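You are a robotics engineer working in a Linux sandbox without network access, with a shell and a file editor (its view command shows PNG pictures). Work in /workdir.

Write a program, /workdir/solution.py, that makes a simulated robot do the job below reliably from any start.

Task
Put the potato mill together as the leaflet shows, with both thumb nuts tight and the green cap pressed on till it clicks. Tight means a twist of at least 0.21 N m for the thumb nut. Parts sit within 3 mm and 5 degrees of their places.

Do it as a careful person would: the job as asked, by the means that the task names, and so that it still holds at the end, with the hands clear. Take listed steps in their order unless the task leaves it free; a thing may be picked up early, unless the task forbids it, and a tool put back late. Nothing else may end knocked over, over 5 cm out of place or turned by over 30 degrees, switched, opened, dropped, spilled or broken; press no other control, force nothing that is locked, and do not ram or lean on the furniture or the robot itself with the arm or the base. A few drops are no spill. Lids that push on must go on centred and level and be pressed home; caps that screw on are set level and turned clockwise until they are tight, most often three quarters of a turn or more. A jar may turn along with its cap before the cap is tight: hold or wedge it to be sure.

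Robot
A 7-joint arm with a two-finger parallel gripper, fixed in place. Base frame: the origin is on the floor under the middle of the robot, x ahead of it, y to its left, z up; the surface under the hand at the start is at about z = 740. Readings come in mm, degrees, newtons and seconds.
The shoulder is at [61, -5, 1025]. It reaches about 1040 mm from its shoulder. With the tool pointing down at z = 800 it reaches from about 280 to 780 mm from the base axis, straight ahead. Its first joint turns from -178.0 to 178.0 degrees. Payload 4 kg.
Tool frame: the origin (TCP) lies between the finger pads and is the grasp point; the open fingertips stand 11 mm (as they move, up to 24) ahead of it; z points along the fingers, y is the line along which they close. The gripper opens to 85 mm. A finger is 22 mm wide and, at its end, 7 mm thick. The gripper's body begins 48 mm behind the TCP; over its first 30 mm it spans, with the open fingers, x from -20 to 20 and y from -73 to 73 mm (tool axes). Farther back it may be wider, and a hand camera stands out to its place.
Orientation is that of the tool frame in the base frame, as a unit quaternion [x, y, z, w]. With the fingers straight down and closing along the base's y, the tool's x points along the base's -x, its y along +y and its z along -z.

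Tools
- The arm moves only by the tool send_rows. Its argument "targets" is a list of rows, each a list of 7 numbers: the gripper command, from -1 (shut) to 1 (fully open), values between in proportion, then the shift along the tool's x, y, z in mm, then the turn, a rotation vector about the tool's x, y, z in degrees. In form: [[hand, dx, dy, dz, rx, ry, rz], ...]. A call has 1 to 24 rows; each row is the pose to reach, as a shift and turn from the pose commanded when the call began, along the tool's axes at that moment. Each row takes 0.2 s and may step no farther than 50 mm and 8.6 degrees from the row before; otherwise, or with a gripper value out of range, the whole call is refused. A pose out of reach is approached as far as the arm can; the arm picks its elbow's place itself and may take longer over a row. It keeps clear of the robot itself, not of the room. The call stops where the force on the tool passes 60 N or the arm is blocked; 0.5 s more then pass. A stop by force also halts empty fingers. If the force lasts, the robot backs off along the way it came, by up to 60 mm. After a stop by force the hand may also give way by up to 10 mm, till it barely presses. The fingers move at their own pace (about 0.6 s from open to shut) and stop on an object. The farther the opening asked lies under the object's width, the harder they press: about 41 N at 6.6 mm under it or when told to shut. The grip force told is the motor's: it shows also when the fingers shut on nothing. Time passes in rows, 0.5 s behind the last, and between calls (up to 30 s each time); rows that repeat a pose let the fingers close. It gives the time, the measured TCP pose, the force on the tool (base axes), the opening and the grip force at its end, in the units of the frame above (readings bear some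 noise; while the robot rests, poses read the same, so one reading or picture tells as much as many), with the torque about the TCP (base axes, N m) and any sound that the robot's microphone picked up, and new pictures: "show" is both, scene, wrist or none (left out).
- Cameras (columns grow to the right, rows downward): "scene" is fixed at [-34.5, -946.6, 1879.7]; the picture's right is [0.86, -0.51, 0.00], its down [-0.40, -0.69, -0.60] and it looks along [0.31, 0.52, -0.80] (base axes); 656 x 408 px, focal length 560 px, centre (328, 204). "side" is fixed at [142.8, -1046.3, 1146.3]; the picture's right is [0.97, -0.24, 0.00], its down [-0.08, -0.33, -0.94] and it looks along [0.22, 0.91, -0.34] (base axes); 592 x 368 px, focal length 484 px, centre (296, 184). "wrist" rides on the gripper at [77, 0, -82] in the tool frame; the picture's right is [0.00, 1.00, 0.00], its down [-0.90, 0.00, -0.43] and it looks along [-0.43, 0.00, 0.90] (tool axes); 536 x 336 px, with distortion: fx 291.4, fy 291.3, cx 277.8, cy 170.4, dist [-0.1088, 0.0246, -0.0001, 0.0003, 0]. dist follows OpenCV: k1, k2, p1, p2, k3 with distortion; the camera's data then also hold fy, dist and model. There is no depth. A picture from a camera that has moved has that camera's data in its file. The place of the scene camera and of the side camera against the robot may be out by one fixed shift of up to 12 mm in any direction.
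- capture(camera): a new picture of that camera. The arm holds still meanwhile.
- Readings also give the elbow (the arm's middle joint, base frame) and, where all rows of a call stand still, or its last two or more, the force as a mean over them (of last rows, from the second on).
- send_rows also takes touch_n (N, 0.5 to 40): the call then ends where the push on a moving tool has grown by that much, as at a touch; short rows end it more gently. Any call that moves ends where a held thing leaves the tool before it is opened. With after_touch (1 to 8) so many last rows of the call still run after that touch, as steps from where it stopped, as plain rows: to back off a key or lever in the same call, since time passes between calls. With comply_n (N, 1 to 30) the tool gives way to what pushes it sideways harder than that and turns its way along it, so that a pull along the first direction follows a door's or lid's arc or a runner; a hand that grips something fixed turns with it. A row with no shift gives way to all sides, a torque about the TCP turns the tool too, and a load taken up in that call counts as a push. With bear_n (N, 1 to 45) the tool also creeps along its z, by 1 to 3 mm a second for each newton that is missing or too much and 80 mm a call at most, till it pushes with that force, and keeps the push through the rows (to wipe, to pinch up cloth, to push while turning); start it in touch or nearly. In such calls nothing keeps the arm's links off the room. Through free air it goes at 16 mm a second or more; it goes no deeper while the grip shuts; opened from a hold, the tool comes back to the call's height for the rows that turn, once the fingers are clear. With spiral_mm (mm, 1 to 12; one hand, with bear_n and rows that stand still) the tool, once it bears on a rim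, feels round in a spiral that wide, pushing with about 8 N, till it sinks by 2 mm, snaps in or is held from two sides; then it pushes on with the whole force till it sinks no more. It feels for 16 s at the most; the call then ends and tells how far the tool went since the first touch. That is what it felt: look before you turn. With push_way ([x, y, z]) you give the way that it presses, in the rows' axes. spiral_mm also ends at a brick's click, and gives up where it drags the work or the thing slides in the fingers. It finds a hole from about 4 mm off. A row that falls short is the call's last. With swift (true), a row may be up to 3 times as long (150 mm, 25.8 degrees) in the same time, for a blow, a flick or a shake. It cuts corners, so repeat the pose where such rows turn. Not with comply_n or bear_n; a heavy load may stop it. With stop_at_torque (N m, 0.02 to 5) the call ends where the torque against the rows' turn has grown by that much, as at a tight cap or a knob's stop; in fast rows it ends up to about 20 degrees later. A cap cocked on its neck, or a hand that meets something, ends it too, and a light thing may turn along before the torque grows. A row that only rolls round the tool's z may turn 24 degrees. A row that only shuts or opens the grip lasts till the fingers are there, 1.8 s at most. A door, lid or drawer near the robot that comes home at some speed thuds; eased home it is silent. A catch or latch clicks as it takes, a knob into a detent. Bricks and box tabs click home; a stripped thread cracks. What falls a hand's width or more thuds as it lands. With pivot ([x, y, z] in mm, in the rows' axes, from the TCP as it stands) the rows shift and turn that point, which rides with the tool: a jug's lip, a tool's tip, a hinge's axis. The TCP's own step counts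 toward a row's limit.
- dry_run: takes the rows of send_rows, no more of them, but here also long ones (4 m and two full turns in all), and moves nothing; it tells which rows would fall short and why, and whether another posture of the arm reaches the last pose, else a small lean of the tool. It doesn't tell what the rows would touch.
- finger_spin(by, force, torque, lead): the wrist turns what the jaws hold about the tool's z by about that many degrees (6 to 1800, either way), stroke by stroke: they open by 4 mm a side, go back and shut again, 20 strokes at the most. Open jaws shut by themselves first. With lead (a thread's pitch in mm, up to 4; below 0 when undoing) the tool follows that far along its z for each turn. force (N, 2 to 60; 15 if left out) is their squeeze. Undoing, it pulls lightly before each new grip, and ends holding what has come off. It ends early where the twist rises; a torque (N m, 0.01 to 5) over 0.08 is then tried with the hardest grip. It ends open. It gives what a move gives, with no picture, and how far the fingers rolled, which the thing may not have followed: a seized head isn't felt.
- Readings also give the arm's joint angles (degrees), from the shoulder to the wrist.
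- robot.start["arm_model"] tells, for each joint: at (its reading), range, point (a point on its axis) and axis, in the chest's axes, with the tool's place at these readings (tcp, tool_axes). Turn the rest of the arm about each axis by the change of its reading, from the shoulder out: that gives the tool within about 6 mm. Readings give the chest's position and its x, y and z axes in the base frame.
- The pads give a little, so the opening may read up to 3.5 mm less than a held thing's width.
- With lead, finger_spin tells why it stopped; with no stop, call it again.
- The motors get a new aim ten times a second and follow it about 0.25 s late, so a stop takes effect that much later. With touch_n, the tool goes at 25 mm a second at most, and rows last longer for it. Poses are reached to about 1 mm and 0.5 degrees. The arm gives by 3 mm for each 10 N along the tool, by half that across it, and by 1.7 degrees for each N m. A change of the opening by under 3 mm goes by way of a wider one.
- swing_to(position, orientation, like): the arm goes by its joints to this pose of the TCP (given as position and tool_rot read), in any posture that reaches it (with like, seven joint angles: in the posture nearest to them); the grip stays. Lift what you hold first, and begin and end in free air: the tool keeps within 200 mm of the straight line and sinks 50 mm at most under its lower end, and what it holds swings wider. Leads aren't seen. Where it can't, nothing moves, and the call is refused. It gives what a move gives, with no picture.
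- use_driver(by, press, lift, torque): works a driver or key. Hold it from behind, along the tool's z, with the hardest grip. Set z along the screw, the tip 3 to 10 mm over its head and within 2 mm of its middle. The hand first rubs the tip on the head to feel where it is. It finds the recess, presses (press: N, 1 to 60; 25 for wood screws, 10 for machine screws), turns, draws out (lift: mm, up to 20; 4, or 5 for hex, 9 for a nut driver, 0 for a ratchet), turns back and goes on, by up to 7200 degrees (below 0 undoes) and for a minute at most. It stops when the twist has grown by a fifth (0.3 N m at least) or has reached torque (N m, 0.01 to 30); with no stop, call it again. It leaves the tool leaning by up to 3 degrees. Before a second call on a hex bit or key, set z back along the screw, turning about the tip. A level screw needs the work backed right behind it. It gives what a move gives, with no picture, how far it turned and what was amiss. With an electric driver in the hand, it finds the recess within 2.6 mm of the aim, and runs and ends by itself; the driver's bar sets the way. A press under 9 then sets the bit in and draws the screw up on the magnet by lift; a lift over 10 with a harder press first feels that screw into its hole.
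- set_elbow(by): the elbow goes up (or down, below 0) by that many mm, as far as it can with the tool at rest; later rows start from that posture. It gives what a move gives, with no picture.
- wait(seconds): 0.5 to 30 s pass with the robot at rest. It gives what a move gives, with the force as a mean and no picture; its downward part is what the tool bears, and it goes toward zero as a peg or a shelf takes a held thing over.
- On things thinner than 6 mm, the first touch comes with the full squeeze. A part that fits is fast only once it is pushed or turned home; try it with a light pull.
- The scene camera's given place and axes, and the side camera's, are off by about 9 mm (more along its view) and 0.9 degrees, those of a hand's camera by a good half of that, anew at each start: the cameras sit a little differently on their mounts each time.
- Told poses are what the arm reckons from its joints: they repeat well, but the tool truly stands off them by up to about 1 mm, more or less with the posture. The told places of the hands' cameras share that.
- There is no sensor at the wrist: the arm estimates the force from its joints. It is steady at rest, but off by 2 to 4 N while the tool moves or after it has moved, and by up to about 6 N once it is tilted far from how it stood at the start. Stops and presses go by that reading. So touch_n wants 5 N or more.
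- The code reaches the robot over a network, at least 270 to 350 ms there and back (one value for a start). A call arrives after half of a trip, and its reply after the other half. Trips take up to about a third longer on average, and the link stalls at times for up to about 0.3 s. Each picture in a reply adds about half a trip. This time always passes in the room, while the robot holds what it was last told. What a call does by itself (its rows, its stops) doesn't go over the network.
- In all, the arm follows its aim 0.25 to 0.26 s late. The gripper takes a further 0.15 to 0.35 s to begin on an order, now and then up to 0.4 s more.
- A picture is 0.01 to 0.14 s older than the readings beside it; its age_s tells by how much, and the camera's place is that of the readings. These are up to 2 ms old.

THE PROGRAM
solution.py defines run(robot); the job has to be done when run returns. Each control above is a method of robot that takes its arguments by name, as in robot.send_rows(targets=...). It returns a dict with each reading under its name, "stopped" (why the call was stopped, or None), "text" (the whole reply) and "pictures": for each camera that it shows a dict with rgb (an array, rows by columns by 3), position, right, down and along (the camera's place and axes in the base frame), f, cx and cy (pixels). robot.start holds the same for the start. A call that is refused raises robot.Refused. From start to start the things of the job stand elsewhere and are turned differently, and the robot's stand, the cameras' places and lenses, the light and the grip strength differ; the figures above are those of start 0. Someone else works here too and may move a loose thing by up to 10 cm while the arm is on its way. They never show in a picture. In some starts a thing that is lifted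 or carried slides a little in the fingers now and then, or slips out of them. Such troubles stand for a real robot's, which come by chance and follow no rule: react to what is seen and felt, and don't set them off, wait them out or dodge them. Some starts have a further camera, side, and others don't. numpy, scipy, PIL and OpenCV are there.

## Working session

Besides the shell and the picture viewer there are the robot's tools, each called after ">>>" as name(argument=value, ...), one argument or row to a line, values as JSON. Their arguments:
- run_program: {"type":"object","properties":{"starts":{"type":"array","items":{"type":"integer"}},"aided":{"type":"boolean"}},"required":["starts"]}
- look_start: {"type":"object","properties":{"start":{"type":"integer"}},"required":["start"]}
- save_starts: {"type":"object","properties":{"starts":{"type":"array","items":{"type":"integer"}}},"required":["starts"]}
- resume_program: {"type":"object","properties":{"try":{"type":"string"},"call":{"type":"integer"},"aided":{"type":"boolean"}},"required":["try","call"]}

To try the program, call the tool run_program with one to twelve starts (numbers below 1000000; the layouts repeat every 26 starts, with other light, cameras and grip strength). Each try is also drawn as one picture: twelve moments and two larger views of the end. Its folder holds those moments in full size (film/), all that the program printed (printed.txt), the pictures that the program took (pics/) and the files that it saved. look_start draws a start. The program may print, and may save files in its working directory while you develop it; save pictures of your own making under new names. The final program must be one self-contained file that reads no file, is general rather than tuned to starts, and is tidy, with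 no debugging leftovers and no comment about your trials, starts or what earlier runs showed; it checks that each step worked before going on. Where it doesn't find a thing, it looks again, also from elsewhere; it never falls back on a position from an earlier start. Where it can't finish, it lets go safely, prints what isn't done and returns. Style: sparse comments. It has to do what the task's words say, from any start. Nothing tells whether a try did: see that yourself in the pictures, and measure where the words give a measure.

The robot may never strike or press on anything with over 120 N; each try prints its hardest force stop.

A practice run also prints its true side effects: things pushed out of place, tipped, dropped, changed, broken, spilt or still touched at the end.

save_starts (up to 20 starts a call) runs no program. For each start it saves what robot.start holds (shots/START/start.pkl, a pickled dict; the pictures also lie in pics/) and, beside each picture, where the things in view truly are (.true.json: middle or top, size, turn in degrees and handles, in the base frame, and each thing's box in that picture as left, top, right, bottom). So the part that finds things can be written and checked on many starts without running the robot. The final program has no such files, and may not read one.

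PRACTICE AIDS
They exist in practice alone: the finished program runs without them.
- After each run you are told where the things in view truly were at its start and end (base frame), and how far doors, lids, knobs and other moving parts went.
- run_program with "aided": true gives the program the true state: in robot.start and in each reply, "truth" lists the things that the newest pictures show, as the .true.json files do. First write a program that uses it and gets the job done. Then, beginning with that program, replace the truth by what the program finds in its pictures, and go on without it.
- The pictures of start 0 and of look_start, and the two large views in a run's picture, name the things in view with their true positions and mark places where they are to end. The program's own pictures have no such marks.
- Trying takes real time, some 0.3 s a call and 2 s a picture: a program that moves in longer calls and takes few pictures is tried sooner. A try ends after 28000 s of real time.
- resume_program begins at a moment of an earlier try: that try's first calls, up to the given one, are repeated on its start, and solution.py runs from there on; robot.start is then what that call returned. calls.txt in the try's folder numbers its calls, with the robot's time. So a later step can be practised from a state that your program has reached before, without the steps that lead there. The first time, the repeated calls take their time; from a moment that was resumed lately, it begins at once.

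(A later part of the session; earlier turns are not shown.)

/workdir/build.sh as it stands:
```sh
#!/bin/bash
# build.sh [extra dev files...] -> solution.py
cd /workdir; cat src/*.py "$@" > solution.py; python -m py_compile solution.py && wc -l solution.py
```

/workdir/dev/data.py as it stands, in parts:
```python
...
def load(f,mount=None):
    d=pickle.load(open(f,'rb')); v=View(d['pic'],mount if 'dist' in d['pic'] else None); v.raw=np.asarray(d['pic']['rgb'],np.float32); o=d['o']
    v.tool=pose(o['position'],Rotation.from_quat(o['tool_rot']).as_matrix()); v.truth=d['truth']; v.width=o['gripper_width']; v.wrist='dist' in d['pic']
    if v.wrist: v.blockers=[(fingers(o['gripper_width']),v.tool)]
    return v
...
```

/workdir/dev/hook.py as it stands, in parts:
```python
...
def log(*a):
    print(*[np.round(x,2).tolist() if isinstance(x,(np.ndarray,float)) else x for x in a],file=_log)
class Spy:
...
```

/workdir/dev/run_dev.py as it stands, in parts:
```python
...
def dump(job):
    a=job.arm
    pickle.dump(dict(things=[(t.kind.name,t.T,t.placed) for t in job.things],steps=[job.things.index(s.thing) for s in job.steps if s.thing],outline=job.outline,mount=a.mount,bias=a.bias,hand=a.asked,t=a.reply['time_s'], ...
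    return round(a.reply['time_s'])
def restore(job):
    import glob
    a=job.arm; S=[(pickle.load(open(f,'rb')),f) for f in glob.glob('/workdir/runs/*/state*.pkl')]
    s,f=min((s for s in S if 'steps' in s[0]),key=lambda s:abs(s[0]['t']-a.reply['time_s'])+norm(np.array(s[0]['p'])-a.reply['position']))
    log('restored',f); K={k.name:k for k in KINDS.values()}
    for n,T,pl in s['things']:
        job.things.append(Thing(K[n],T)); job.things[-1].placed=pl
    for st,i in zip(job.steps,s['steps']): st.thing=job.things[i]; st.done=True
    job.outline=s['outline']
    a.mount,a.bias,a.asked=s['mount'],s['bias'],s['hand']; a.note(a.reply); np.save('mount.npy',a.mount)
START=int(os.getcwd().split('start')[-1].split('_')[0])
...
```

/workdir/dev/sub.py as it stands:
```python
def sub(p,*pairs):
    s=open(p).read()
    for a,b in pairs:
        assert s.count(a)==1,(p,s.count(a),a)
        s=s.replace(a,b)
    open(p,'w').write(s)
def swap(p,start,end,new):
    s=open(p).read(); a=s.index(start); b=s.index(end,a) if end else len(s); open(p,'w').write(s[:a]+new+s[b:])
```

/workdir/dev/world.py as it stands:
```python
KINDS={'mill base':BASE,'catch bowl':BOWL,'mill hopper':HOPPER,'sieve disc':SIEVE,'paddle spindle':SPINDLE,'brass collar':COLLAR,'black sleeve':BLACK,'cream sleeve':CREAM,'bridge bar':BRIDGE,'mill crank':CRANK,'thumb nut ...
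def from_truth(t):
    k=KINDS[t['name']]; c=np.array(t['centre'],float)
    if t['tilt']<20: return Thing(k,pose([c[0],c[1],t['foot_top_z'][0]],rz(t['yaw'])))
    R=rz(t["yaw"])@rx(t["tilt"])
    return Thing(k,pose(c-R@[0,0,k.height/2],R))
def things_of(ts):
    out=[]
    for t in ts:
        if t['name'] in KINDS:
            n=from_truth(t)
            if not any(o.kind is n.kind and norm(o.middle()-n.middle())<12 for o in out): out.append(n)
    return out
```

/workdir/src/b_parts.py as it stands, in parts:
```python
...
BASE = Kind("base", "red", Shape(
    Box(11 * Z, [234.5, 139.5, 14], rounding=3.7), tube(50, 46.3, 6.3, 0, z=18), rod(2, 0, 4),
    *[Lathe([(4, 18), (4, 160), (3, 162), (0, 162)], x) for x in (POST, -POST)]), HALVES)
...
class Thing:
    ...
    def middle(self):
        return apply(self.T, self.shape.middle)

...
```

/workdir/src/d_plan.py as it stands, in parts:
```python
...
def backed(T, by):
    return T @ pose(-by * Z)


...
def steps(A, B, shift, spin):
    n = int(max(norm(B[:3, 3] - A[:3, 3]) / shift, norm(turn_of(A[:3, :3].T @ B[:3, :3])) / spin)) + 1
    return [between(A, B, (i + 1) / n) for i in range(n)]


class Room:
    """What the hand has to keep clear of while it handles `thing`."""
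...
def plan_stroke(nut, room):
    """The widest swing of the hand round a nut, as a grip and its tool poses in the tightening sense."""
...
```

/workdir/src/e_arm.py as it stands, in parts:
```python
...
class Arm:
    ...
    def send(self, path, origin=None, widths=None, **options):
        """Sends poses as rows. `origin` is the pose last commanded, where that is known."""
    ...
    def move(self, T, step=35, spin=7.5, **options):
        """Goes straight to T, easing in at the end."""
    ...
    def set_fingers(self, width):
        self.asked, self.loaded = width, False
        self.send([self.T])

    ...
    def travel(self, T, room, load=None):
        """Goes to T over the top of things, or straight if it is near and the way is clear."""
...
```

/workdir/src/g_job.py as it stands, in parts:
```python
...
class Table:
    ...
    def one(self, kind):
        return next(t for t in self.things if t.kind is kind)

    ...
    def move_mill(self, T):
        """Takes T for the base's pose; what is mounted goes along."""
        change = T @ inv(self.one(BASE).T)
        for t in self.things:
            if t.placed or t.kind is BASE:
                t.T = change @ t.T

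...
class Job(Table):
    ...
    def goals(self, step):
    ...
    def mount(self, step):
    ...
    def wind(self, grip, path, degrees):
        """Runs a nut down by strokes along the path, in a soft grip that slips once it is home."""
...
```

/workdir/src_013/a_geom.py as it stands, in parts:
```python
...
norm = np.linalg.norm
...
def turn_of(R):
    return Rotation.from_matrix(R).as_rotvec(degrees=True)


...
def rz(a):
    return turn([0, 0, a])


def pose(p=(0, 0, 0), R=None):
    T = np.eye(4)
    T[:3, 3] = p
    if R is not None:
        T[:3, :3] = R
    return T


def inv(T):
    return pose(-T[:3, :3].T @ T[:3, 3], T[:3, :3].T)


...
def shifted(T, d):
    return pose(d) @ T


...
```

>>> resume_program(
  try="013_start20",
  call=261,
  aided=true,
)

```text
start 20: the program ran to its end; ended at 853 s after 197 calls; force stops 0; side effects: none; picture: runs/015_start20/film.png
truly, at the start (base frame, mm): mill base middle [195.0, 553.0, 821.0], turned 9.0 degrees; catch bowl middle [-110.0, 407.0, 766.0], turned -111.0 degrees; mill hopper middle [-133.0, 642.0, 766.0], turned 105.0 degrees; sieve disc middle [393.0, 317.0, 749.0], turned 20.0 degrees; paddle spindle middle [532.0, 712.0, 788.0], turned -160.0 degrees; brass collar middle [280.0, 397.0, 752.0], turned -78.0 degrees; black sleeve middle [600.0, 384.0, 770.0], turned -149.0 degrees; cream sleeve middle [609.0, 548.0, 766.0], turned -63.0 degrees; black sleeve middle [633.0, 751.0, 770.0], turned 150.0 degrees; cream sleeve middle [550.0, 371.0, 766.0], turned -94.0 degrees; bridge bar middle [141.0, 388.0, 746.0], turned 5.0 degrees; mill crank middle [575.0, 469.0, 765.0], turned -18.0 degrees; thumb nut middle [501.0, 390.0, 747.0], turned 43.0 degrees; thumb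 nut middle [366.0, 443.0, 747.0], turned -120.0 degrees; end cap middle [-1.0, 344.0, 749.0], turned 130.0 degrees
truly, at the end (base frame, mm): mill base middle [195.0, 553.0, 821.0], turned 9.0 degrees; catch bowl middle [194.0, 553.0, 784.0], turned 153.0 degrees; mill hopper middle [195.0, 553.0, 844.0], turned 9.0 degrees; sieve disc middle [196.0, 553.0, 831.0], turned 77.0 degrees; paddle spindle middle [196.0, 553.0, 872.0], turned -170.0 degrees; brass collar middle [196.0, 552.0, 865.0], turned -23.0 degrees; black sleeve middle [288.0, 567.0, 788.0], turned -77.0 degrees; cream sleeve middle [102.0, 539.0, 852.0], turned -99.0 degrees; black sleeve middle [103.0, 538.0, 788.0], turned -133.0 degrees; cream sleeve middle [287.0, 567.0, 852.0], turned -161.0 degrees; bridge bar middle [195.0, 553.0, 884.0], turned 8.0 degrees; mill crank middle [575.0, 469.0, 765.0], turned -18.0 degrees; thumb nut middle [471.0, 425.0, 747.0], turned 35.0 degrees; thumb nut middle [288.0, 567.0, 897.0], turned 179.0 degrees; end cap middle [-1.0, 344.0, 749.0], turned 130.0 degrees; leaflet middle [203.0, 801.0, 873.0], turned 2.0 degrees
thumb nut: it slipped out of the fingers
```

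```bash
cd /workdir && grep -v '^  #' runs/015_start20/log.txt | cut -c1-170 | sed -n '3,200p'
```

```text
plan [('thumb nut', 0, 3)] 0
pick thumb nut lean 0.0 cost 2.82 support 0.85 moved 1.03 TRUE-est [-1.9, 0.0, -0.5] c [501, 390, 747] yaw 43.0/-135 tilt 0/0.0
width 30.0 29
TROUBLE it slipped out of the fingers
base now [0.0, 0.0, 0.0] TRUE-est [-1.5, -0.1, 1.0] c [195, 553, 821] yaw 9.0/9 tilt 0/0.3
found thumb nut [30.82, 0.8] TRUE-est [-2.1, -0.6, -0.5] c [471, 425, 747] yaw 35.0/0 tilt 180/180.0
base now [-0.53, 0.44, 0.0] TRUE-est [-1.0, -0.6, 1.0] c [195, 553, 821] yaw 9.0/9 tilt 0/0.3
found thumb nut [22.7, 0.73] TRUE-est [-2.3, 0.0, -0.5] c [471, 425, 747] yaw 35.0/0 tilt 180/180.0
plan [('thumb nut', 0, 3)] 0
pick thumb nut lean 0.0 cost 2.82 support 0.86 moved 0.33 TRUE-est [-2.7, -0.1, -0.5] c [366, 443, 747] yaw -120.0/-120 tilt 0/0.0
width 30.0 29
in hand 0.81 0.81 shift [-0.12, 0.62, -0.06] turn [-0.0, 0.06, 0.0] TRUE-est [-2.0, 0.4, -0.3] c [266, 559, 930] yaw -157.0/-156 tilt 0/0.3
mate [124, 115] [-0.06, -0.79, -0.16] [-0.03, -0.03, 0.25] TRUE-est [-0.9, 0.2, 1.2] c [195, 553, 821] yaw 9.0/9 tilt 0/0.2
in hand 0.83 0.83 shift [-0.1, 0.13, 0.1] turn [-0.07, 0.04, -0.0] TRUE-est [-2.4, 0.5, 0.4] c [287, 567, 921] yaw -156.0/-156 tilt 0/0.2
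mate [209, 199] [0.07, -0.12, -0.22] [0.04, -0.0, -0.02] TRUE-est [-1.0, 0.4, 1.4] c [195, 553, 821] yaw 9.0/9 tilt 0/0.3
down left 1.68 rise 12.0 [0.58, 0.19] [0.9, 1.1, 6.3]
placed 0.84 [0.09, 0.34, 0.0] TRUE-est [-0.8, 0.7, 2.0] c [288, 568, 905] yaw -156.0/-156 tilt 0/0.3
t0 ([(-156.0, 905.0)], [9.0])
half [92.8, 56.9, 63.7, 61.0, -49.0, 85.9, -60.1] [0.11, -0.06, -0.12] ([(27.0, 904.0)], [9.0])
back [45.9, 59.1, -61.5, 58.5, 49.5, 84.9, 62.5] ([(27.0, 904.0)], [9.0])
wind 0 ([(-151.0, 904.0)], [9.0])
wind 1 ([(31.0, 903.0)], [9.0])
wind 2 ([(-145.0, 902.0)], [9.0])
wind 3 ([(39.0, 902.0)], [9.0])
wind 4 ([(-136.0, 901.0)], [9.0])
wind 5 ([(55.0, 901.0)], [9.0])
wind 6 ([(-122.0, 900.0)], [9.0])
wind 7 ([(60.0, 899.0)], [9.0])
wind 8 ([(-116.0, 899.0)], [9.0])
wind 9 ([(69.0, 898.0)], [9.0])
wind 10 ([(-105.0, 898.0)], [9.0])
wind 11 ([(-173.0, 897.0)], [9.0])
A 0 meas 0.16 tq [0.05, 0.11, 0.0] F [1.1, 0.3, -0.4] w 43.3 0.1 ([(-173.0, 897.0)], [9.0])
A 2 meas 1.8 tq [0.17, 0.02, -0.04] F [0.7, -0.4, 0.1] w 43.3 0.1 ([(-173.0, 897.0)], [9.0])
A 4 meas 3.8 tq [0.07, -0.01, -0.09] F [0.5, -0.3, 1.5] w 43.3 0.0 ([(-173.0, 897.0)], [9.0])
A 6 meas 5.69 tq [0.22, -0.12, -0.1] F [0.2, -1.1, 0.3] w 43.3 0.2 ([(-173.0, 897.0)], [9.0])
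A 4 meas 3.92 tq [0.22, -0.1, -0.13] F [0.4, -1.2, -0.1] w 43.3 0.1 ([(-173.0, 897.0)], [9.0])
A 2 meas 1.94 tq [0.21, -0.12, -0.11] F [0.3, -1.3, -1.4] w 43.3 0.1 ([(-173.0, 897.0)], [9.0])
A 0 meas 0.16 tq [0.06, -0.24, -0.08] F [-0.5, -0.4, -1.4] w 43.3 0.1 ([(-173.0, 897.0)], [9.0])
A 0 meas -0.06 tq [0.52, 0.0, -0.05] F [2.9, -0.6, 1.7] w 30.0 40.3 ([(-173.0, 897.0)], [9.0])
A 0 meas -0.06 tq [0.38, -0.2, -0.05] F [2.2, 2.3, 0.1] w 30.0 40.0 ([(-173.0, 897.0)], [9.0])
A 1 meas 0.64 tq [0.22, 0.04, 0.22] F [3.2, 1.2, 3.3] w 30.0 40.6 ([(-174.0, 897.0)], [9.0])
A 2 meas 1.47 tq [0.2, -0.01, 0.15] F [2.9, 2.4, 1.5] w 30.0 40.5 ([(-174.0, 897.0)], [9.0])
A 3 meas 2.39 tq [0.16, 0.08, 0.13] F [3.3, 3.0, 0.5] w 30.0 40.6 ([(-174.0, 897.0)], [9.0])
A 4 meas 3.33 tq [0.03, -0.12, 0.12] F [2.4, 3.0, 1.4] w 30.0 40.3 ([(-175.0, 897.0)], [9.0])
A 6 meas 5.33 tq [0.34, -0.08, 0.1] F [1.9, 2.3, 1.2] w 30.0 40.5 ([(-175.0, 897.0)], [9.0])
A 8 meas 7.36 tq [0.07, 0.07, -0.08] F [1.5, 3.3, 1.6] w 29.6 40.2 ([(-175.0, 897.0)], [9.0])
A 10 meas 9.61 tq [0.27, -0.17, 0.08] F [1.6, 3.6, 0.2] w 29.6 40.0 ([(-176.0, 897.0)], [9.0])
A 13 meas 12.84 tq [0.31, -0.06, -0.02] F [1.9, 3.0, -0.8] w 29.6 39.4 ([(-176.0, 897.0)], [9.0])
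A 16 meas 15.66 tq [0.43, -0.22, 0.07] F [0.7, 2.4, 1.0] w 29.3 37.5 ([(-176.0, 897.0)], [9.0])
A 20 meas 19.18 tq [0.12, -0.01, 0.09] F [2.9, 3.8, 0.3] w 28.9 37.7 ([(-177.0, 897.0)], [9.0])
A 25 meas 24.12 tq [0.26, -0.02, 0.26] F [3.2, 2.7, -0.2] w 29.3 37.8 ([(179.0, 897.0)], [9.0])
A 30 meas 29.19 tq [0.19, -0.11, 0.34] F [3.0, 2.0, 0.7] w 29.3 36.9 ([(176.0, 897.0)], [9.0])
A 36 meas 34.78 tq [0.19, -0.45, 0.34] F [1.3, 1.8, 1.0] w 29.6 38.4 ([(172.0, 897.0)], [9.0])
A 42 meas 41.5 tq [0.0, -0.28, 0.29] F [2.5, 2.9, 0.5] w 30.0 39.1 ([(172.0, 897.0)], [9.0])
A 42 meas 42.23 tq [0.28, -0.13, -0.08] F [0.0, -1.9, -0.6] w 43.7 0.1 ([(172.0, 897.0)], [9.0])
A 42 meas 42.23 tq [0.31, -0.18, -0.11] F [-0.1, -2.2, -0.5] w 43.7 0.0 ([(172.0, 897.0)], [9.0])
A 36 meas 35.8 tq [0.22, 0.21, -0.12] F [1.6, -1.8, -0.9] w 43.7 0.1 ([(172.0, 897.0)], [9.0])
A 30 meas 29.86 tq [0.15, -0.04, -0.14] F [0.1, -1.2, 0.0] w 43.7 0.0 ([(172.0, 897.0)], [9.0])
A 24 meas 24.01 tq [0.05, 0.0, -0.12] F [0.3, -1.0, -0.2] w 43.7 0.1 ([(172.0, 897.0)], [9.0])
A 18 meas 17.95 tq [0.1, 0.13, -0.2] F [0.9, -0.7, -0.5] w 43.7 0.0 ([(172.0, 897.0)], [9.0])
A 12 meas 11.79 tq [0.26, 0.08, -0.08] F [0.6, -1.3, 0.0] w 43.7 0.2 ([(172.0, 897.0)], [9.0])
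A 6 meas 5.94 tq [0.17, 0.14, -0.03] F [1.2, -0.5, -0.4] w 43.7 0.0 ([(172.0, 897.0)], [9.0])
A 0 meas -0.06 tq [0.23, 0.2, -0.13] F [1.5, -1.0, 0.7] w 43.7 0.0 ([(172.0, 897.0)], [9.0])
A 0 meas -0.06 tq [0.03, -0.1, -0.25] F [0.8, 2.9, -0.7] w 28.9 40.6 ([(172.0, 897.0)], [9.0])
A 0 meas -0.06 tq [0.49, -0.18, -0.03] F [1.9, 2.1, -0.7] w 28.9 40.9 ([(172.0, 897.0)], [9.0])
A 1 meas 0.52 tq [0.64, -0.3, 0.18] F [0.6, 1.6, 0.1] w 28.9 40.5 ([(172.0, 897.0)], [9.0])
A 2 meas 1.22 tq [0.27, -0.24, 0.07] F [0.8, 0.8, 0.5] w 28.9 40.5 ([(172.0, 897.0)], [9.0])
A 3 meas 2.16 tq [-0.02, -0.01, 0.27] F [2.5, 2.0, 1.2] w 29.3 41.3 ([(171.0, 897.0)], [9.0])
A 4 meas 3.22 tq [0.13, -0.2, 0.32] F [1.8, 1.6, -0.2] w 29.3 40.5 ([(171.0, 897.0)], [9.0])
A 6 meas 5.0 tq [0.09, 0.05, 0.16] F [2.5, 2.1, -1.4] w 29.3 40.9 ([(170.0, 897.0)], [9.0])
A 8 meas 7.0 tq [0.33, 0.01, 0.31] F [3.5, 0.9, 0.3] w 29.3 40.9 ([(170.0, 897.0)], [9.0])
A 10 meas 8.89 tq [0.24, 0.35, 0.23] F [4.3, 0.9, -0.3] w 29.6 41.2 ([(169.0, 897.0)], [9.0])
A 13 meas 12.0 tq [-0.02, 0.36, 0.42] F [3.1, 4.8, 1.1] w 29.6 40.6 ([(169.0, 897.0)], [9.0])
A 16 meas 15.16 tq [-0.42, 0.28, 0.22] F [1.5, 6.9, -0.1] w 29.6 41.2 ([(169.0, 897.0)], [9.0])
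A 20 meas 19.43 tq [-0.26, 0.28, 0.25] F [2.8, 6.2, -1.0] w 30.0 40.6 ([(168.0, 897.0)], [9.0])
A 19 meas 19.18 tq [0.27, 0.09, -0.16] F [1.2, 6.0, -0.9] w 30.0 40.6 ([(169.0, 897.0)], [9.0])
A 18 meas 18.2 tq [-0.27, 0.1, -0.3] F [0.5, 6.6, -2.0] w 30.0 40.6 ([(169.0, 897.0)], [9.0])
A 17 meas 17.22 tq [-0.21, 0.21, -0.27] F [1.6, 4.7, -0.9] w 30.0 40.7 ([(169.0, 897.0)], [9.0])
A 16 meas 16.14 tq [0.33, 0.03, -0.25] F [1.9, 3.1, 0.5] w 30.0 40.6 ([(169.0, 897.0)], [9.0])
A 15 meas 15.05 tq [-0.2, 0.21, -0.25] F [1.8, 4.0, -0.1] w 30.0 41.1 ([(169.0, 897.0)], [9.0])
A 14 meas 14.07 tq [0.16, 0.29, -0.45] F [2.9, 3.8, 0.3] w 29.6 40.3 ([(170.0, 897.0)], [9.0])
A 12 meas 12.0 tq [0.32, -0.24, -0.33] F [0.7, 1.7, -0.3] w 29.6 40.6 ([(170.0, 897.0)], [9.0])
A 10 meas 10.08 tq [0.11, 0.2, -0.41] F [2.6, 4.1, 0.1] w 29.6 40.9 ([(170.0, 897.0)], [9.0])
A 7 meas 6.78 tq [-0.16, 0.29, -0.1] F [3.1, 3.3, 1.2] w 29.3 40.5 ([(170.0, 897.0)], [9.0])
A 4 meas 4.39 tq [0.3, -0.13, -0.22] F [2.4, 1.9, 0.0] w 29.3 40.7 ([(170.0, 897.0)], [9.0])
A 0 meas 0.77 tq [0.18, -0.18, -0.31] F [2.7, 1.5, -0.6] w 28.9 40.7 ([(170.0, 897.0)], [9.0])
A -5 meas -4.37 tq [0.44, 0.17, -0.51] F [3.6, -1.9, -0.7] w 29.3 40.9 ([(174.0, 897.0)], [9.0])
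A -10 meas -9.58 tq [-0.05, -0.05, -0.38] F [3.9, 3.1, -1.5] w 29.3 40.7 ([(179.0, 897.0)], [9.0])
A -10 meas -10.05 tq [0.19, -0.08, -0.3] F [0.2, -1.0, -0.8] w 42.9 0.1 ([(179.0, 897.0)], [9.0])
A -5 meas -4.96 tq [0.12, -0.04, -0.18] F [0.9, -0.7, -0.1] w 42.9 0.2 ([(179.0, 897.0)], [9.0])
A 0 meas -0.17 tq [0.15, -0.17, -0.14] F [0.0, -1.4, -0.4] w 42.9 0.1 ([(179.0, 897.0)], [9.0])
```

```bash
cd /workdir
python - <<'EOF'
import pickle,glob
for r in sorted(glob.glob('/workdir/runs/01[23]_*')):
    f=[pickle.load(open(p,'rb'))['o'] for p in sorted(glob.glob(r+'/p*.pkl'))[9:40]]
    g=[o['gripper_force'] for o in f if o['gripper_width']>5 and o['gripper_force']>5]
    print(r[-7:],max(g,default=0),end='; ')
EOF
echo; sed -n '1,2p;258,268p' runs/015_start20/calls.txt | tr '\n' ';'; grep -n -B2 -A3 TROUBLE runs/015_start20/log.txt | cut -c1-200
```

```text
start12 29.3; start13 30.0; start16 22.3; start18 30.5; start20 41.3; start23 27.2; start10 22.9; start12 29.3; start14 34.2; start15 29.9; start17 25.2; _start2 41.4; start20 41.3; start23 27.3; start24 29.4; _start4 43.4; _start7 24.2; _start8 38.0; 
1 1.1 s send_rows;2 3.0 s send_rows;258 529.7 s send_rows;259 531.5 s send_rows;260 531.8 s capture;261 533.1 s send_rows;262 534.7 s send_rows;263 539.1 s swing_to;264 541.0 s send_rows;265 541.4 s capture;266 543.2 s send_rows;267 545.9 s send_rows;268 547.9 s send_rows;13-  #8 send_rows {'n': 5, 'to': [-1.0, 0.0, 0.0, -35.0, 0.0, 0.0, 0.0]} t 549.8 p [501.2, 389.8, 802.7] F [0, -2, 0] w 30.0 q [41, 51, -1, 73, 1, 56, 3]  
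14-  #9 send_rows {'n': 7, 'to': [-1.0, 0.0, 0.0, -134.9, 0.0, 0.0, 0.0]} t 552.2 p [501.5, 390.4, 922.0] F [1, -1, 1] w 0.0 q [41, 43, -1, 65, 1, 71, 3] stopped in row 7: the held thing left the tool
15:TROUBLE it slipped out of the fingers
16-  #10 send_rows {'n': 1, 'to': [-1.0, 0.0, 0.0, 0.0, 0.0, 0.0, 0.0]} t 553.4 p [501.2, 389.9, 921.1] F [2, -2, -1] w 0.0 q [41, 44, -1, 65, 1, 71, 3]  
17-  #11 swing_to {} t 557.1 p [397.5, 429.3, 989.3] F [0, -1, 0] w 0.0 q [68, 24, 0, 99, 43, 47, -48]  
18-  #12 capture wrist
```

```bash
cd /workdir && for s in 10 23 24; do grep "finger_spin" runs/013_start$s/log.txt | sed 's/.*\] w //; s/q \[[^]]*\]//' | cut -c1-260 | awk 'NR<=9'; echo; done
```

```text
44.4   fingers rolled: 1000.0 | strokes: 6
44.4   fingers rolled: 900.0 | strokes: 6
44.0   fingers rolled: 720.0 | strokes: 5
44.8   fingers rolled: 423.0 | strokes: 7
45.2  the twist at the wrist rose to the torque asked for fingers rolled: 111.0 | strokes: 5 | stopped: the twist at the wrist rose to the torque asked for
44.8   fingers rolled: 770.0 | strokes: 5
44.8   fingers rolled: 870.0 | strokes: 6
45.6   fingers rolled: 740.0 | strokes: 5
44.0   fingers rolled: 730.0 | strokes: 5

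44.8   fingers rolled: 570.0 | strokes: 7
44.8   fingers rolled: 820.0 | strokes: 6
45.2   fingers rolled: 760.0 | strokes: 5
43.7  the twist at the wrist rose to the torque asked for fingers rolled: 31.0 | strokes: 2 | stopped: the twist at the wrist rose to the torque asked for
44.1   fingers rolled: 831.0 | strokes: 6
28.9  the arm has no room for the strokes fingers rolled: 0.0 | strokes: 3 | stopped: the arm has no room for the strokes
28.9  the arm has no room for the strokes fingers rolled: 0.0 | strokes: 3 | stopped: the arm has no room for the strokes
28.9  the arm has no room for the strokes fingers rolled: 0.0 | strokes: 3 | stopped: the arm has no room for the strokes
28.9  the arm has no room for the strokes fingers rolled: 0.0 | strokes: 3 | stopped: the arm has no room for the strokes

44.8   fingers rolled: 1001.0 | strokes: 6
44.8   fingers rolled: 710.0 | strokes: 5
45.2  the twist at the wrist rose to the torque asked for fingers rolled: 450.0 | strokes: 5 | stopped: the twist at the wrist rose to the torque asked for
44.4   fingers rolled: 820.0 | strokes: 6
44.4   fingers rolled: 870.0 | strokes: 6
44.4  the twist at the wrist rose to the torque asked for fingers rolled: 510.0 | strokes: 6 | stopped: the twist at the wrist rose to the torque asked for
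```

```bash
cd /workdir && cat > dev/nuts.py <<'EOF'
import re,sys,glob
for r in sys.argv[1:]:
    L=open(r+'/log.txt').read(); out=[]
    for sec in L.split('===== thumb nut')[1:]:
        sec=sec.split('=====')[0]
        if '\nstroke' not in sec: continue
        a,b=sec.split('\nstroke',1); y=lambda s:re.findall(r'\nplaced .* c \[.*, (\d+)\] yaw (-?[\d.]+)',s)
        ya,yb=y(a),y(b)
        if ya and yb: out.append((round((float(ya[-1][1])-float(yb[-1][1])+180)%360-180),yb[-1][0],b.count('\nwrench')))
    print(r[5:],out)
EOF
python dev/nuts.py runs/01[1-4]_* | grep -v '\[\]'; grep -n "=====" runs/013_start10/log.txt | tail -4
```

```text
012_start13 [(20, '897', 0)]
012_start16 [(10, '897', 0)]
013_start10 [(23, '897', 0), (29, '897', 0)]
013_start12 [(30, '897', 0), (30, '897', 0)]
013_start14 [(25, '897', 0), (31, '897', 0)]
013_start20 [(25, '897', 0), (27, '897', 0)]
013_start23 [(22, '897', 0), (27, '897', 0)]
013_start24 [(21, '897', 0), (24, '897', 0)]
014_start20 [(28, '897', 2), (27, '897', 2)]
494:===== thumb nut 356 753
541:===== thumb nut 391 1123
602:===== crank 440 1815
634:===== cap 462 1855
```

```bash
cd /workdir && cat > dev/exp2.py <<'EOF'
def run(robot):
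    robot=Spy(robot); job=Job(robot); restore(job); arm=job.arm
    for step in job.steps[10:12]:
        job.mount(step); nut=step.thing; nut.T=job.goals(step)[0]; dump(job)
        grip,path=plan_stroke(nut,Room(job.things,nut))
        arm.set_fingers(grip.open); arm.travel(backed(path[0],45),Room(job.things)); arm.move(shifted(path[0],5*Z),5); arm.move(path[0],2)
        def truth():
            o=robot.capture(camera='wrist'); t=[t for t in o['truth'] if t['name']=='thumb nut' and norm(t['centre']-nut.middle())<30]
            return [(x['yaw'],x['centre'][2]) for x in t]
        y0=truth()[0][0]; log('t0',y0)
        def past(): t=truth()[0]; return round((y0-t[0]+180)%360-180),t[1]
        for i in range(14):
            job.wind(grip,path,1); log('wind',i,past())
        def at(a): return nut.T@pose(R=rz(-a))@inv(nut.T)@path[0]
        def seq(angles,a0,w):
            for a in angles:
                arm.asked=w; arm.send([at(a)]*2,at(a0)); a0=a
                log('A',a,'lag',a+turn_of(arm.T[:3,:3]@path[0][:3,:3].T)[2],'tq',arm.reply['wrist_torque'][2],'w',arm.width,arm.reply['gripper_force'],past())
            return a0
        def stroke(rate,n,tq):
            arm.set_fingers(0); s=arm.send([at(rate*(i+1)) for i in range(n)],path[0],**({'stop_at_torque':tq} if tq else {})); t=arm.reply['wrist_torque'][2]
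            arm.set_fingers(grip.open); log('stroke',rate,n,tq,(s or '')[:18],t,arm.reply['wrist_torque'][2],past()); arm.move(path[0])
        if step is job.steps[10]:
            a=seq([0,4,8,12],0,grip.open); a=seq([0],12,grip.open) if 0 else seq([6,0],a,grip.open)
            a=seq([0,2,4,8,12,16,20,24,28,32,36,40,44,48,52,56,60],a,0)
            a=seq([60],a,grip.open); arm.move(path[0])
            for r in ((1.7,22,.4),(1.7,22,.3),(4,22,.4),(8,11,.4),(8,11,0),(16,11,0),(1.7,22,.3),(1.7,22,.25)): stroke(*r)
        else:
            for r in ((1.7,22,.4),(1.7,22,.4),(1.7,22,.35),(1.7,22,.3),(4,22,.4),(4,22,.4),(4,22,.3),(8,11,.4),(8,11,.3),(16,11,0)): stroke(*r)
        arm.move(backed(arm.T,60),12)
EOF
./build.sh dev/hook.py dev/world.py dev/run_dev.py dev/exp2.py
```

```text
1760 solution.py
```

>>> resume_program(
  try="013_start10",
  call=356,
  aided=true,
)

```text
start 10: the program crashed; ended at 1524 s after 263 calls; force stops 0; side effects: none; picture: runs/016_start10/film.png
truly, at the start (base frame, mm): mill base middle [191.0, 483.0, 821.0], turned 14.0 degrees; catch bowl middle [-108.0, 314.0, 766.0], turned 118.0 degrees; mill hopper middle [-147.0, 645.0, 766.0], turned -94.0 degrees; sieve disc middle [393.0, 303.0, 749.0], turned -13.0 degrees; paddle spindle middle [319.0, 423.0, 749.0], turned -71.0 degrees; brass collar middle [622.0, 470.0, 752.0], turned -131.0 degrees; black sleeve middle [325.0, 596.0, 749.0], turned 92.0 degrees; cream sleeve middle [434.0, 466.0, 776.0], turned 178.0 degrees; black sleeve middle [264.0, 276.0, 770.0], turned 121.0 degrees; cream sleeve middle [542.0, 471.0, 776.0], turned 170.0 degrees; bridge bar middle [136.0, 336.0, 746.0], turned -178.0 degrees; mill crank middle [507.0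, 417.0, 765.0], turned 5.0 degrees; thumb nut middle [507.0, 281.0, 747.0], turned 155.0 degrees; thumb nut middle [533.0, 344.0, 747.0], turned -111.0 degrees; end cap middle [-161.0, 484.0, 749.0], turned -73.0 degrees; leaflet middle [183.0, 729.0, 873.0], turned 2.0 degrees
truly, at the end (base frame, mm): mill base middle [191.0, 483.0, 821.0], turned 14.0 degrees; catch bowl middle [192.0, 482.0, 784.0], turned 12.0 degrees; mill hopper middle [190.0, 484.0, 844.0], turned -166.0 degrees; sieve disc middle [191.0, 484.0, 831.0], turned 47.0 degrees; paddle spindle middle [190.0, 483.0, 873.0], turned -166.0 degrees; brass collar middle [190.0, 483.0, 865.0], turned -102.0 degrees; black sleeve middle [99.0, 460.0, 788.0], turned 141.0 degrees; cream sleeve middle [99.0, 460.0, 852.0], turned 117.0 degrees; black sleeve middle [282.0, 506.0, 788.0], turned 144.0 degrees; cream sleeve middle [281.0, 505.0, 852.0], turned 125.0 degrees; bridge bar middle [190.0, 482.0, 884.0], turned -166.0 degrees; mill crank middle [507.0, 417.0, 765.0], turned 5.0 degrees; thumb nut middle [507.0, 281.0, 747.0], turned 155.0 degrees; thumb nut middle [528.0, 346.0, 747.0], turned -117.0 degrees; end cap middle [-161.0, 484.0, 749.0], turned -73.0 degrees; parts stand middle [465.0, 528.0, 756.0], turned 0.0 degrees
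ll.ConvexHull.__init__
  File "scipy/spatial/_qhull.pyx", line 356, in scipy.spatial._qhull._Qhull.__init__
scipy.spatial._qhull.QhullError: QH6154 Qhull precision error: Initial simplex is flat (facet 1 is coplanar with the interior point)

While executing:  | qhull i Qt
Options selected for Qhull 2020.2.r 2020/08/31:
  run-id 564320265  incidence  Qtriangulate  _pre-merge  _zero-centrum
  _max-width 4.3e+78  Error-roundoff 1.7e+63  _one-merge 8.4e+63
  _near-inside 4.2e+64  Visible-distance 3.4e+63  U-max-coplanar 3.4e+63
  Width-outside 6.7e+63  _wide-facet 2e+64  _maxoutside 1e+64

The input to qhull appears to be less than 2 dimensional, or a
computation has overflowed.

Qhull could not construct a clearly convex simplex from points:
- p2259(v3): -2e+78 -5.3e+77
- p2445(v2): 2.1e+78 5.5e+77
- p5146(v1): -2.1e+78 -5.5e+77

The center point is coplanar with a facet, or a vertex is coplanar
with a neighboring facet.  The maximum round off error for
computing distances is 1.7e+63.  The center point, facets and distances
to the center point are as follows:

center point -6.71e+77 -1.739e+77

facet p2445 p5146 distance= -1.8e+62
facet p2259 p5146 distance= -4.2e+63
facet p2259 p2445 distance= -1e+62

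These points either have a maximum or minimum x-coordinate, or
they maximize the determinant for k coordinates.  Trial points
are first selected from points that maximize a coordinate.

The min and max coordinates for each dimension are:
  0:  -2.124e+78  2.139e+78  difference= 4.262e+78
  1:  -5.505e+77  5.543e+77  difference= 1.105e+78

If the input should be full dimensional, you have several options that
may determine an initial simplex:
  - use 'QJ'  to joggle the input and make it full dimensional
  - use 'QbB' to scale the points to the unit cube
  - use 'QR0' to randomly rotate the input for different maximum points
  - use 'Qs'  to search all points for the initial simplex
  - use 'En'  to specify a maximum roundoff error less than 1.7e+63.
  - trace execution with 'T3' to see the determinant for each point.

If the input is lower dimensional:
  - use 'QJ' to joggle the input and make it full dimensional
  - use 'Qbk:0Bk:0' to delete coordinate k from the input.  You should
    pick the coordinate with the least range.  The hull will have the
    correct topology.
  - determine the flat containing the points, rotate the points
    into a coordinate plane, and delete the other coordinates.
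  - add one or more points to make the input full dimensional.
```

```bash
cd /workdir && grep -v '^  #' runs/016_start10/log.txt | cut -c1-150 | head -70; python - <<'EOF'
import pickle,glob,numpy as np
for r in ('013_start10','013_start20'):
  for f in sorted(glob.glob(f'/workdir/runs/{r}/state*.pkl'))[::2]:
    s=pickle.load(open(f,'rb')); print(f[-13:],'%.1e'%max(abs(T[:3,:3]@T[:3,:3].T-np.eye(3)).max() for n,T,p in s['things']),end='; ')
  print()
EOF
```

```text
restored /workdir/runs/013_start2/state0359.pkl
plan [('thumb nut', -24, 7)] 0
pick thumb nut lean -24.0 cost 7.3 support 0.59 moved 1.43 TRUE-est [200.1, 242.4, -0.5] c [507, 281, 747] yaw 155.0/-180 tilt 0/0.0
width 0.0 29
TROUBLE the grip missed it
base now [0.0, 0.0, 0.0] TRUE-est [-372.9, 24.2, 0.5] c [191, 483, 821] yaw 14.0/83 tilt 0/0.1
base now [-376.31, 18.06, 0.47] TRUE-est [3.3, 6.2, -0.0] c [191, 483, 821] yaw 14.0/15 tilt 0/0.0
found brass collar [9.53, 0.65] TRUE-est [-165.5, -574.7, 102.4] c [190, 483, 865] yaw -102.0/-4 tilt 1/42.5
found crank [24.43, 0.63] TRUE-est [186.1, -264.3, 14.2] c [507, 417, 765] yaw 5.0/-5 tilt 0/90.0
found spindle [14.61, 0.65] TRUE-est [-425.6, 545.5, 85.5] c [190, 483, 873] yaw -166.0/103 tilt 1/0.0
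base now [0.0, 0.0, 0.0] TRUE-est [3.3, 6.2, -0.0] c [191, 483, 821] yaw 14.0/15 tilt 0/0.0
base now [0.0, 0.0, 0.0] TRUE-est [3.3, 6.2, -0.0] c [191, 483, 821] yaw 14.0/15 tilt 0/0.0
base now [0.0, 0.0, 0.0] TRUE-est [3.3, 6.2, -0.0] c [191, 483, 821] yaw 14.0/15 tilt 0/0.0
base now [0.0, 0.0, 0.0] TRUE-est [3.3, 6.2, -0.0] c [191, 483, 821] yaw 14.0/15 tilt 0/0.0
found thumb nut [16.01, 0.77] TRUE-est [-3.8, 5.5, -0.5] c [507, 281, 747] yaw 155.0/0 tilt 0/0.0
found thumb nut [15.25, 0.79] TRUE-est [-2.5, 5.6, -0.5] c [533, 344, 747] yaw -111.0/0 tilt 0/0.0
found brass collar [7.57, 0.76] TRUE-est [-296.5, 589.3, 113.8] c [190, 483, 865] yaw -102.0/119 tilt 1/90.0
found cream sleeve [16.73, 0.68] TRUE-est [41.9, -189.7, 86.0] c [281, 505, 852] yaw 125.0/0 tilt 0/0.0
found crank [35.05, 0.85] TRUE-est [-1.8, 6.6, 0.0] c [507, 417, 765] yaw 5.0/5 tilt 0/0.0
base now [0.0, 0.0, 0.0] TRUE-est [3.3, 6.2, -0.0] c [191, 483, 821] yaw 14.0/15 tilt 0/0.0
base now [0.0, 0.0, 0.0] TRUE-est [3.3, 6.2, -0.0] c [191, 483, 821] yaw 14.0/15 tilt 0/0.0
base now [0.0, 0.0, 0.0] TRUE-est [3.3, 6.2, -0.0] c [191, 483, 821] yaw 14.0/15 tilt 0/0.0
base now [0.0, 0.0, 0.0] TRUE-est [3.3, 6.2, -0.0] c [191, 483, 821] yaw 14.0/15 tilt 0/0.0
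found cream sleeve [15.85, 0.6] TRUE-est [52.8, -187.3, 85.0] c [281, 505, 852] yaw 125.0/0 tilt 0/14.0
base now [0.0, 0.0, 0.0] TRUE-est [3.3, 6.2, -0.0] c [191, 483, 821] yaw 14.0/15 tilt 0/0.0
found crank [51.32, 0.75] TRUE-est [-2.8, 7.5, 0.0] c [507, 417, 765] yaw 5.0/5 tilt 0/0.0
base now [-1.06, -0.09, 0.0] TRUE-est [4.4, 6.3, -0.0] c [191, 483, 821] yaw 14.0/15 tilt 0/0.0
found cap [10.28, 0.85] TRUE-est [1.8, 8.1, 0.0] c [-161, 484, 749] yaw -73.0/0 tilt 0/0.0
found thumb nut [13.35, 0.86] TRUE-est [1.5, 4.1, -10.5] c [507, 281, 747] yaw 155.0/0 tilt 0/0.0
found thumb nut [12.75, 0.87] TRUE-est [-2.7, 4.6, -0.5] c [533, 344, 747] yaw -111.0/0 tilt 0/0.0
base now [0.0, 0.0, 0.0] TRUE-est [4.4, 6.3, -0.0] c [191, 483, 821] yaw 14.0/15 tilt 0/0.0
found cap [20.82, 0.81] TRUE-est [-7.1, -1.6, 0.0] c [-161, 484, 749] yaw -73.0/0 tilt 0/0.0
base now [0.0, 0.0, 0.0] TRUE-est [4.4, 6.3, -0.0] c [191, 483, 821] yaw 14.0/15 tilt 0/0.0
found thumb nut [14.96, 0.64] TRUE-est [3.0, 8.6, -3.4] c [533, 344, 747] yaw -111.0/-0 tilt 0/13.3
found thumb nut [8.96, 0.6] TRUE-est [-0.1, 7.2, -0.5] c [507, 281, 747] yaw 155.0/0 tilt 0/0.0
base now [0.0, 0.0, 0.0] TRUE-est [4.4, 6.3, -0.0] c [191, 483, 821] yaw 14.0/15 tilt 0/0.0
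plan [('thumb nut', 12, 2)] 0
pick thumb nut lean 12.0 cost 2.04 support 0.32 moved 0.66 TRUE-est [2.4, 8.7, -3.4] c [533, 344, 747] yaw -111.0/-90 tilt 0/13.3
TROUBLE it is not where it was
base now [0.0, 0.0, 0.0] TRUE-est [4.4, 6.3, -0.1] c [191, 483, 821] yaw 14.0/15 tilt 0/0.0
found thumb nut [33.08, 0.89] TRUE-est [1.5, 8.2, -0.5] c [533, 344, 747] yaw -111.0/0 tilt 0/0.0
found crank [77.9, 0.84] TRUE-est [0.9, 9.2, 0.0] c [507, 417, 765] yaw 5.0/5 tilt 0/0.0
found spindle [7.98, 0.7] TRUE-est [-252.0, 345.0, 75.5] c [190, 483, 873] yaw -166.0/162 tilt 1/0.0
base now [0.0, 0.0, 0.0] TRUE-est [4.4, 6.2, -0.3] c [191, 483, 821] yaw 14.0/15 tilt 0/0.0
found thumb nut [11.74, 0.61] TRUE-est [0.9, 8.1, -0.5] c [533, 344, 747] yaw -111.0/0 tilt 0/0.0
base now [0.0, 0.0, 0.0] TRUE-est [4.4, 6.2, -0.8] c [191, 483, 821] yaw 14.0/15 tilt 0/0.1
found crank [43.13, 0.7] TRUE-est [3.0, 7.3, 1.8] c [507, 417, 765] yaw 5.0/5 tilt 0/1.1
base now [0.0, 0.0, 0.0] TRUE-est [4.3, 5.9, -2.5] c [191, 483, 821] yaw 14.0/15 tilt 0/0.3
plan [('thumb nut', 0, 1)] 0
pick thumb nut lean 0.0 cost 0.69 support 0.5 moved 1.39 TRUE-est [7.7, 4.8, -0.5] c [533, 344, 747] yaw -111.0/-105 tilt 0/0.0
width 29.6 29
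in hand 0.41 0.41 shift [-0.06, 0.56, -0.09] turn [0.02, 0.02, -0.0] TRUE-est [3.2, 6.4, 0.2] c [273, 494, 937] yaw -144.0/-135 tilt 0/0.2
mate [161, 98] [-2.57, -1.59, -0.14] [0.06, 0.05, -0.22] TRUE-est [6.8, 7.6, -2.3] c [191, 483, 821] yaw 14.0/15 tilt 0/0.2
in hand 0.45 0.54 shift [-0.01, -0.22, 8.0] turn [-0.02, -0.01, 0.0] TRUE-est [3.5, 5.7, 8.3] c [304, 513, 939] yaw -144.0/-136 tilt 1/0.3
mate [337, 133] [-0.84, -0.65, -0.06] [-0.0, 0.01, -0.18] TRUE-est [7.5, 7.4, -7.4] c [191, 483, 821] yaw 14.0/14 tilt 0/0.8
TROUBLE its place is not where it was
in hand 0.33 0.33 shift [-0.04, 0.29, -0.08] turn [0.02, 0.01, -0.0] TRUE-est [-0.1, 6.7, 7.8] c [526, 345, 791] yaw -113.0/-105 tilt 1/0.2
base now [0.0, 0.0, 0.0] TRUE-est [5.8, 3.3, -25.0] c [191, 483, 821] yaw 14.0/15 tilt 0/2.5
plan [('thumb nut', 12, 4)] 0
pick thumb nut lean 12.0 cost 3.72 support 0.41 moved 1.15 TRUE-est [-0.7, 5.6, -3.8] c [528, 346, 747] yaw -117.0/-105 tilt 0/0.2
TROUBLE it is not where it was
base now [0.0, 0.0, 0.0] TRUE-est [-5.6, -20.6, -102.3] c [191, 483, 821] yaw 14.0/14 tilt 0/9.6
found thumb nut [31.57, 0.87] TRUE-est [1.1, 8.2, -0.5] c [528, 346, 747] yaw -117.0/0 tilt 0/0.0
found thumb nut [19.2, 0.92] TRUE-est [-0.0, 7.2, -0.5] c [507, 281, 747] yaw 155.0/0 tilt 0/0.0
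found cream sleeve [7.3, 0.78] TRUE-est [-437.7, -27.0, 102.3] c [281, 505, 852] yaw 125.0/75 tilt 0/90.0
base now [0.0, 0.0, 0.0] TRUE-est [-1738.7, -1006.5, -976.4] c [191, 483, 821] yaw 14.0/15 tilt 0/62.4
base now [0.0, 0.0, 0.0] TRUE-est [-855596736.8, -222664240.2, -32310909.2] c [191, 483, 821] yaw 14.0/15 tilt 0/87.9
base now [0.0, 0.0, 0.0] TRUE-est [-7.619642777042953e+25, -1.9750008007500295e+25, -2.8452867385696856e+24] c [191, 483, 821] yaw 14.0/15 tilt 0/87.9
base now [0.0, 0.0, 0.0] TRUE-est [-5.3775118183417965e+76, -1.3938435773553157e+76, -2.008042044570577e+75] c [191, 483, 821] yaw 14.0/15 tilt 0/87.9
state0040.pkl 4.4e-16; state0139.pkl 7.9e-14; state0183.pkl 6.4e-12; state0267.pkl 5.8e-11; state0312.pkl 4.7e-09; state0356.pkl 4.7e-09; state0440.pkl 3.8e-07; 
state0020.pkl 4.4e-16; state0065.pkl 3.6e-14; state0126.pkl 8.7e-12; state0172.pkl 7.9e-11; state0217.pkl 6.4e-09; state0261.pkl 6.4e-09; state0325.pkl 5.2e-07; 
```

```bash
cd /workdir && cat > /tmp/e.py <<'EOF'
import sys; sys.path.insert(0,'dev')
from sub import *
sub('dev/run_dev.py',("glob.glob('/workdir/runs/*/state*.pkl')","glob.glob(f'/workdir/runs/*_start{START}/state*.pkl')"))
sub('src/g_job.py',("        change = T @ inv(self.one(BASE).T)\n","        change = T @ np.linalg.inv(self.one(BASE).T)\n"))
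EOF
python /tmp/e.py; rm -f runs/016_start10/state*.pkl; grep -n "inv(" src/g_job.py | cut -c1-140 | head -40; ./build.sh dev/hook.py dev/world.py dev/run_dev.py dev/exp2.py
```

```text
74:        change = T @ np.linalg.inv(self.one(BASE).T)
238:        self.held = inv(arm.T) @ thing.T
258:            swung = [pivot @ pose(6 * down, turn(a * across)) @ inv(pivot) @ thing.T for a in range(-24, 25, 3)]
266:        log('in hand', share(fits[0][1]), share(counts), 'shift', (inv(tool) @ T - self.held)[:3, 3], 'turn', turn_of((inv(tool) @ T @ i
268:            thing.T, self.held = T, inv(tool) @ T
278:        self.carry(shifted(goal @ inv(self.held), 35 * Z))
280:        T = goal @ inv(self.held)
303:        release = shifted(goal @ inv(self.held), self.plan.release * Z)
320:        over = shifted(goal @ inv(self.held), hover * Z)
326:            arm.move(shifted(goal @ inv(self.held), hover * Z), 12)
328:            arm.move(shifted(goal @ inv(self.held), (rise + 12) * Z), 12)
331:            left = self.lower(tried @ inv(self.held), rise, max(self.plan.release, step.proud))
332:            log('down left', left, 'rise', rise, (arm.T - tried @ inv(self.held))[:2, 3], arm.reply['force'])  # DEV
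470:        path = [nut.T @ pose(R=rz(-a)) @ inv(nut.T) @ start for a in np.arange(1, 21) * 1.2]
1760 solution.py
```

>>> resume_program(
  try="013_start10",
  call=356,
  aided=true,
)

```text
start 10: the program ran to its end; ended at 1336 s after 248 calls; force stops 0; side effects: none; picture: runs/017_start10/film.png
truly, at the start (base frame, mm): mill base middle [191.0, 483.0, 821.0], turned 14.0 degrees; catch bowl middle [-108.0, 314.0, 766.0], turned 118.0 degrees; mill hopper middle [-147.0, 645.0, 766.0], turned -94.0 degrees; sieve disc middle [393.0, 303.0, 749.0], turned -13.0 degrees; paddle spindle middle [319.0, 423.0, 749.0], turned -71.0 degrees; brass collar middle [622.0, 470.0, 752.0], turned -131.0 degrees; black sleeve middle [325.0, 596.0, 749.0], turned 92.0 degrees; cream sleeve middle [434.0, 466.0, 776.0], turned 178.0 degrees; black sleeve middle [264.0, 276.0, 770.0], turned 121.0 degrees; cream sleeve middle [542.0, 471.0, 776.0], turned 170.0 degrees; bridge bar middle [136.0, 336.0, 746.0], turned -178.0 degrees; mill crank middle [507.0, 417.0, 765.0], turned 5.0 degrees; thumb nut middle [507.0, 281.0, 747.0], turned 155.0 degrees; thumb nut middle [533.0, 344.0, 747.0], turned -111.0 degrees; end cap middle [-161.0, 484.0, 749.0], turned -73.0 degrees; leaflet middle [183.0, 729.0, 873.0], turned 2.0 degrees
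truly, at the end (base frame, mm): mill base middle [190.0, 483.0, 821.0], turned 14.0 degrees; catch bowl middle [191.0, 481.0, 784.0], turned 12.0 degrees; mill hopper middle [190.0, 483.0, 844.0], turned -166.0 degrees; sieve disc middle [190.0, 484.0, 831.0], turned 47.0 degrees; paddle spindle middle [190.0, 483.0, 872.0], turned -167.0 degrees; brass collar middle [190.0, 483.0, 865.0], turned -103.0 degrees; black sleeve middle [99.0, 460.0, 788.0], turned 141.0 degrees; cream sleeve middle [99.0, 461.0, 852.0], turned 116.0 degrees; black sleeve middle [282.0, 506.0, 788.0], turned 144.0 degrees; cream sleeve middle [281.0, 505.0, 852.0], turned 125.0 degrees; bridge bar middle [190.0, 482.0, 884.0], turned -166.0 degrees; mill crank middle [507.0, 417.0, 765.0], turned 5.0 degrees; thumb nut middle [99.0, 460.0, 897.0], turned 54.0 degrees; thumb nut middle [282.0, 505.0, 897.0], turned 148.0 degrees; end cap middle [-161.0, 484.0, 749.0], turned -73.0 degrees; leaflet middle [187.0, 776.0, 873.0], turned -7.0 degrees
```

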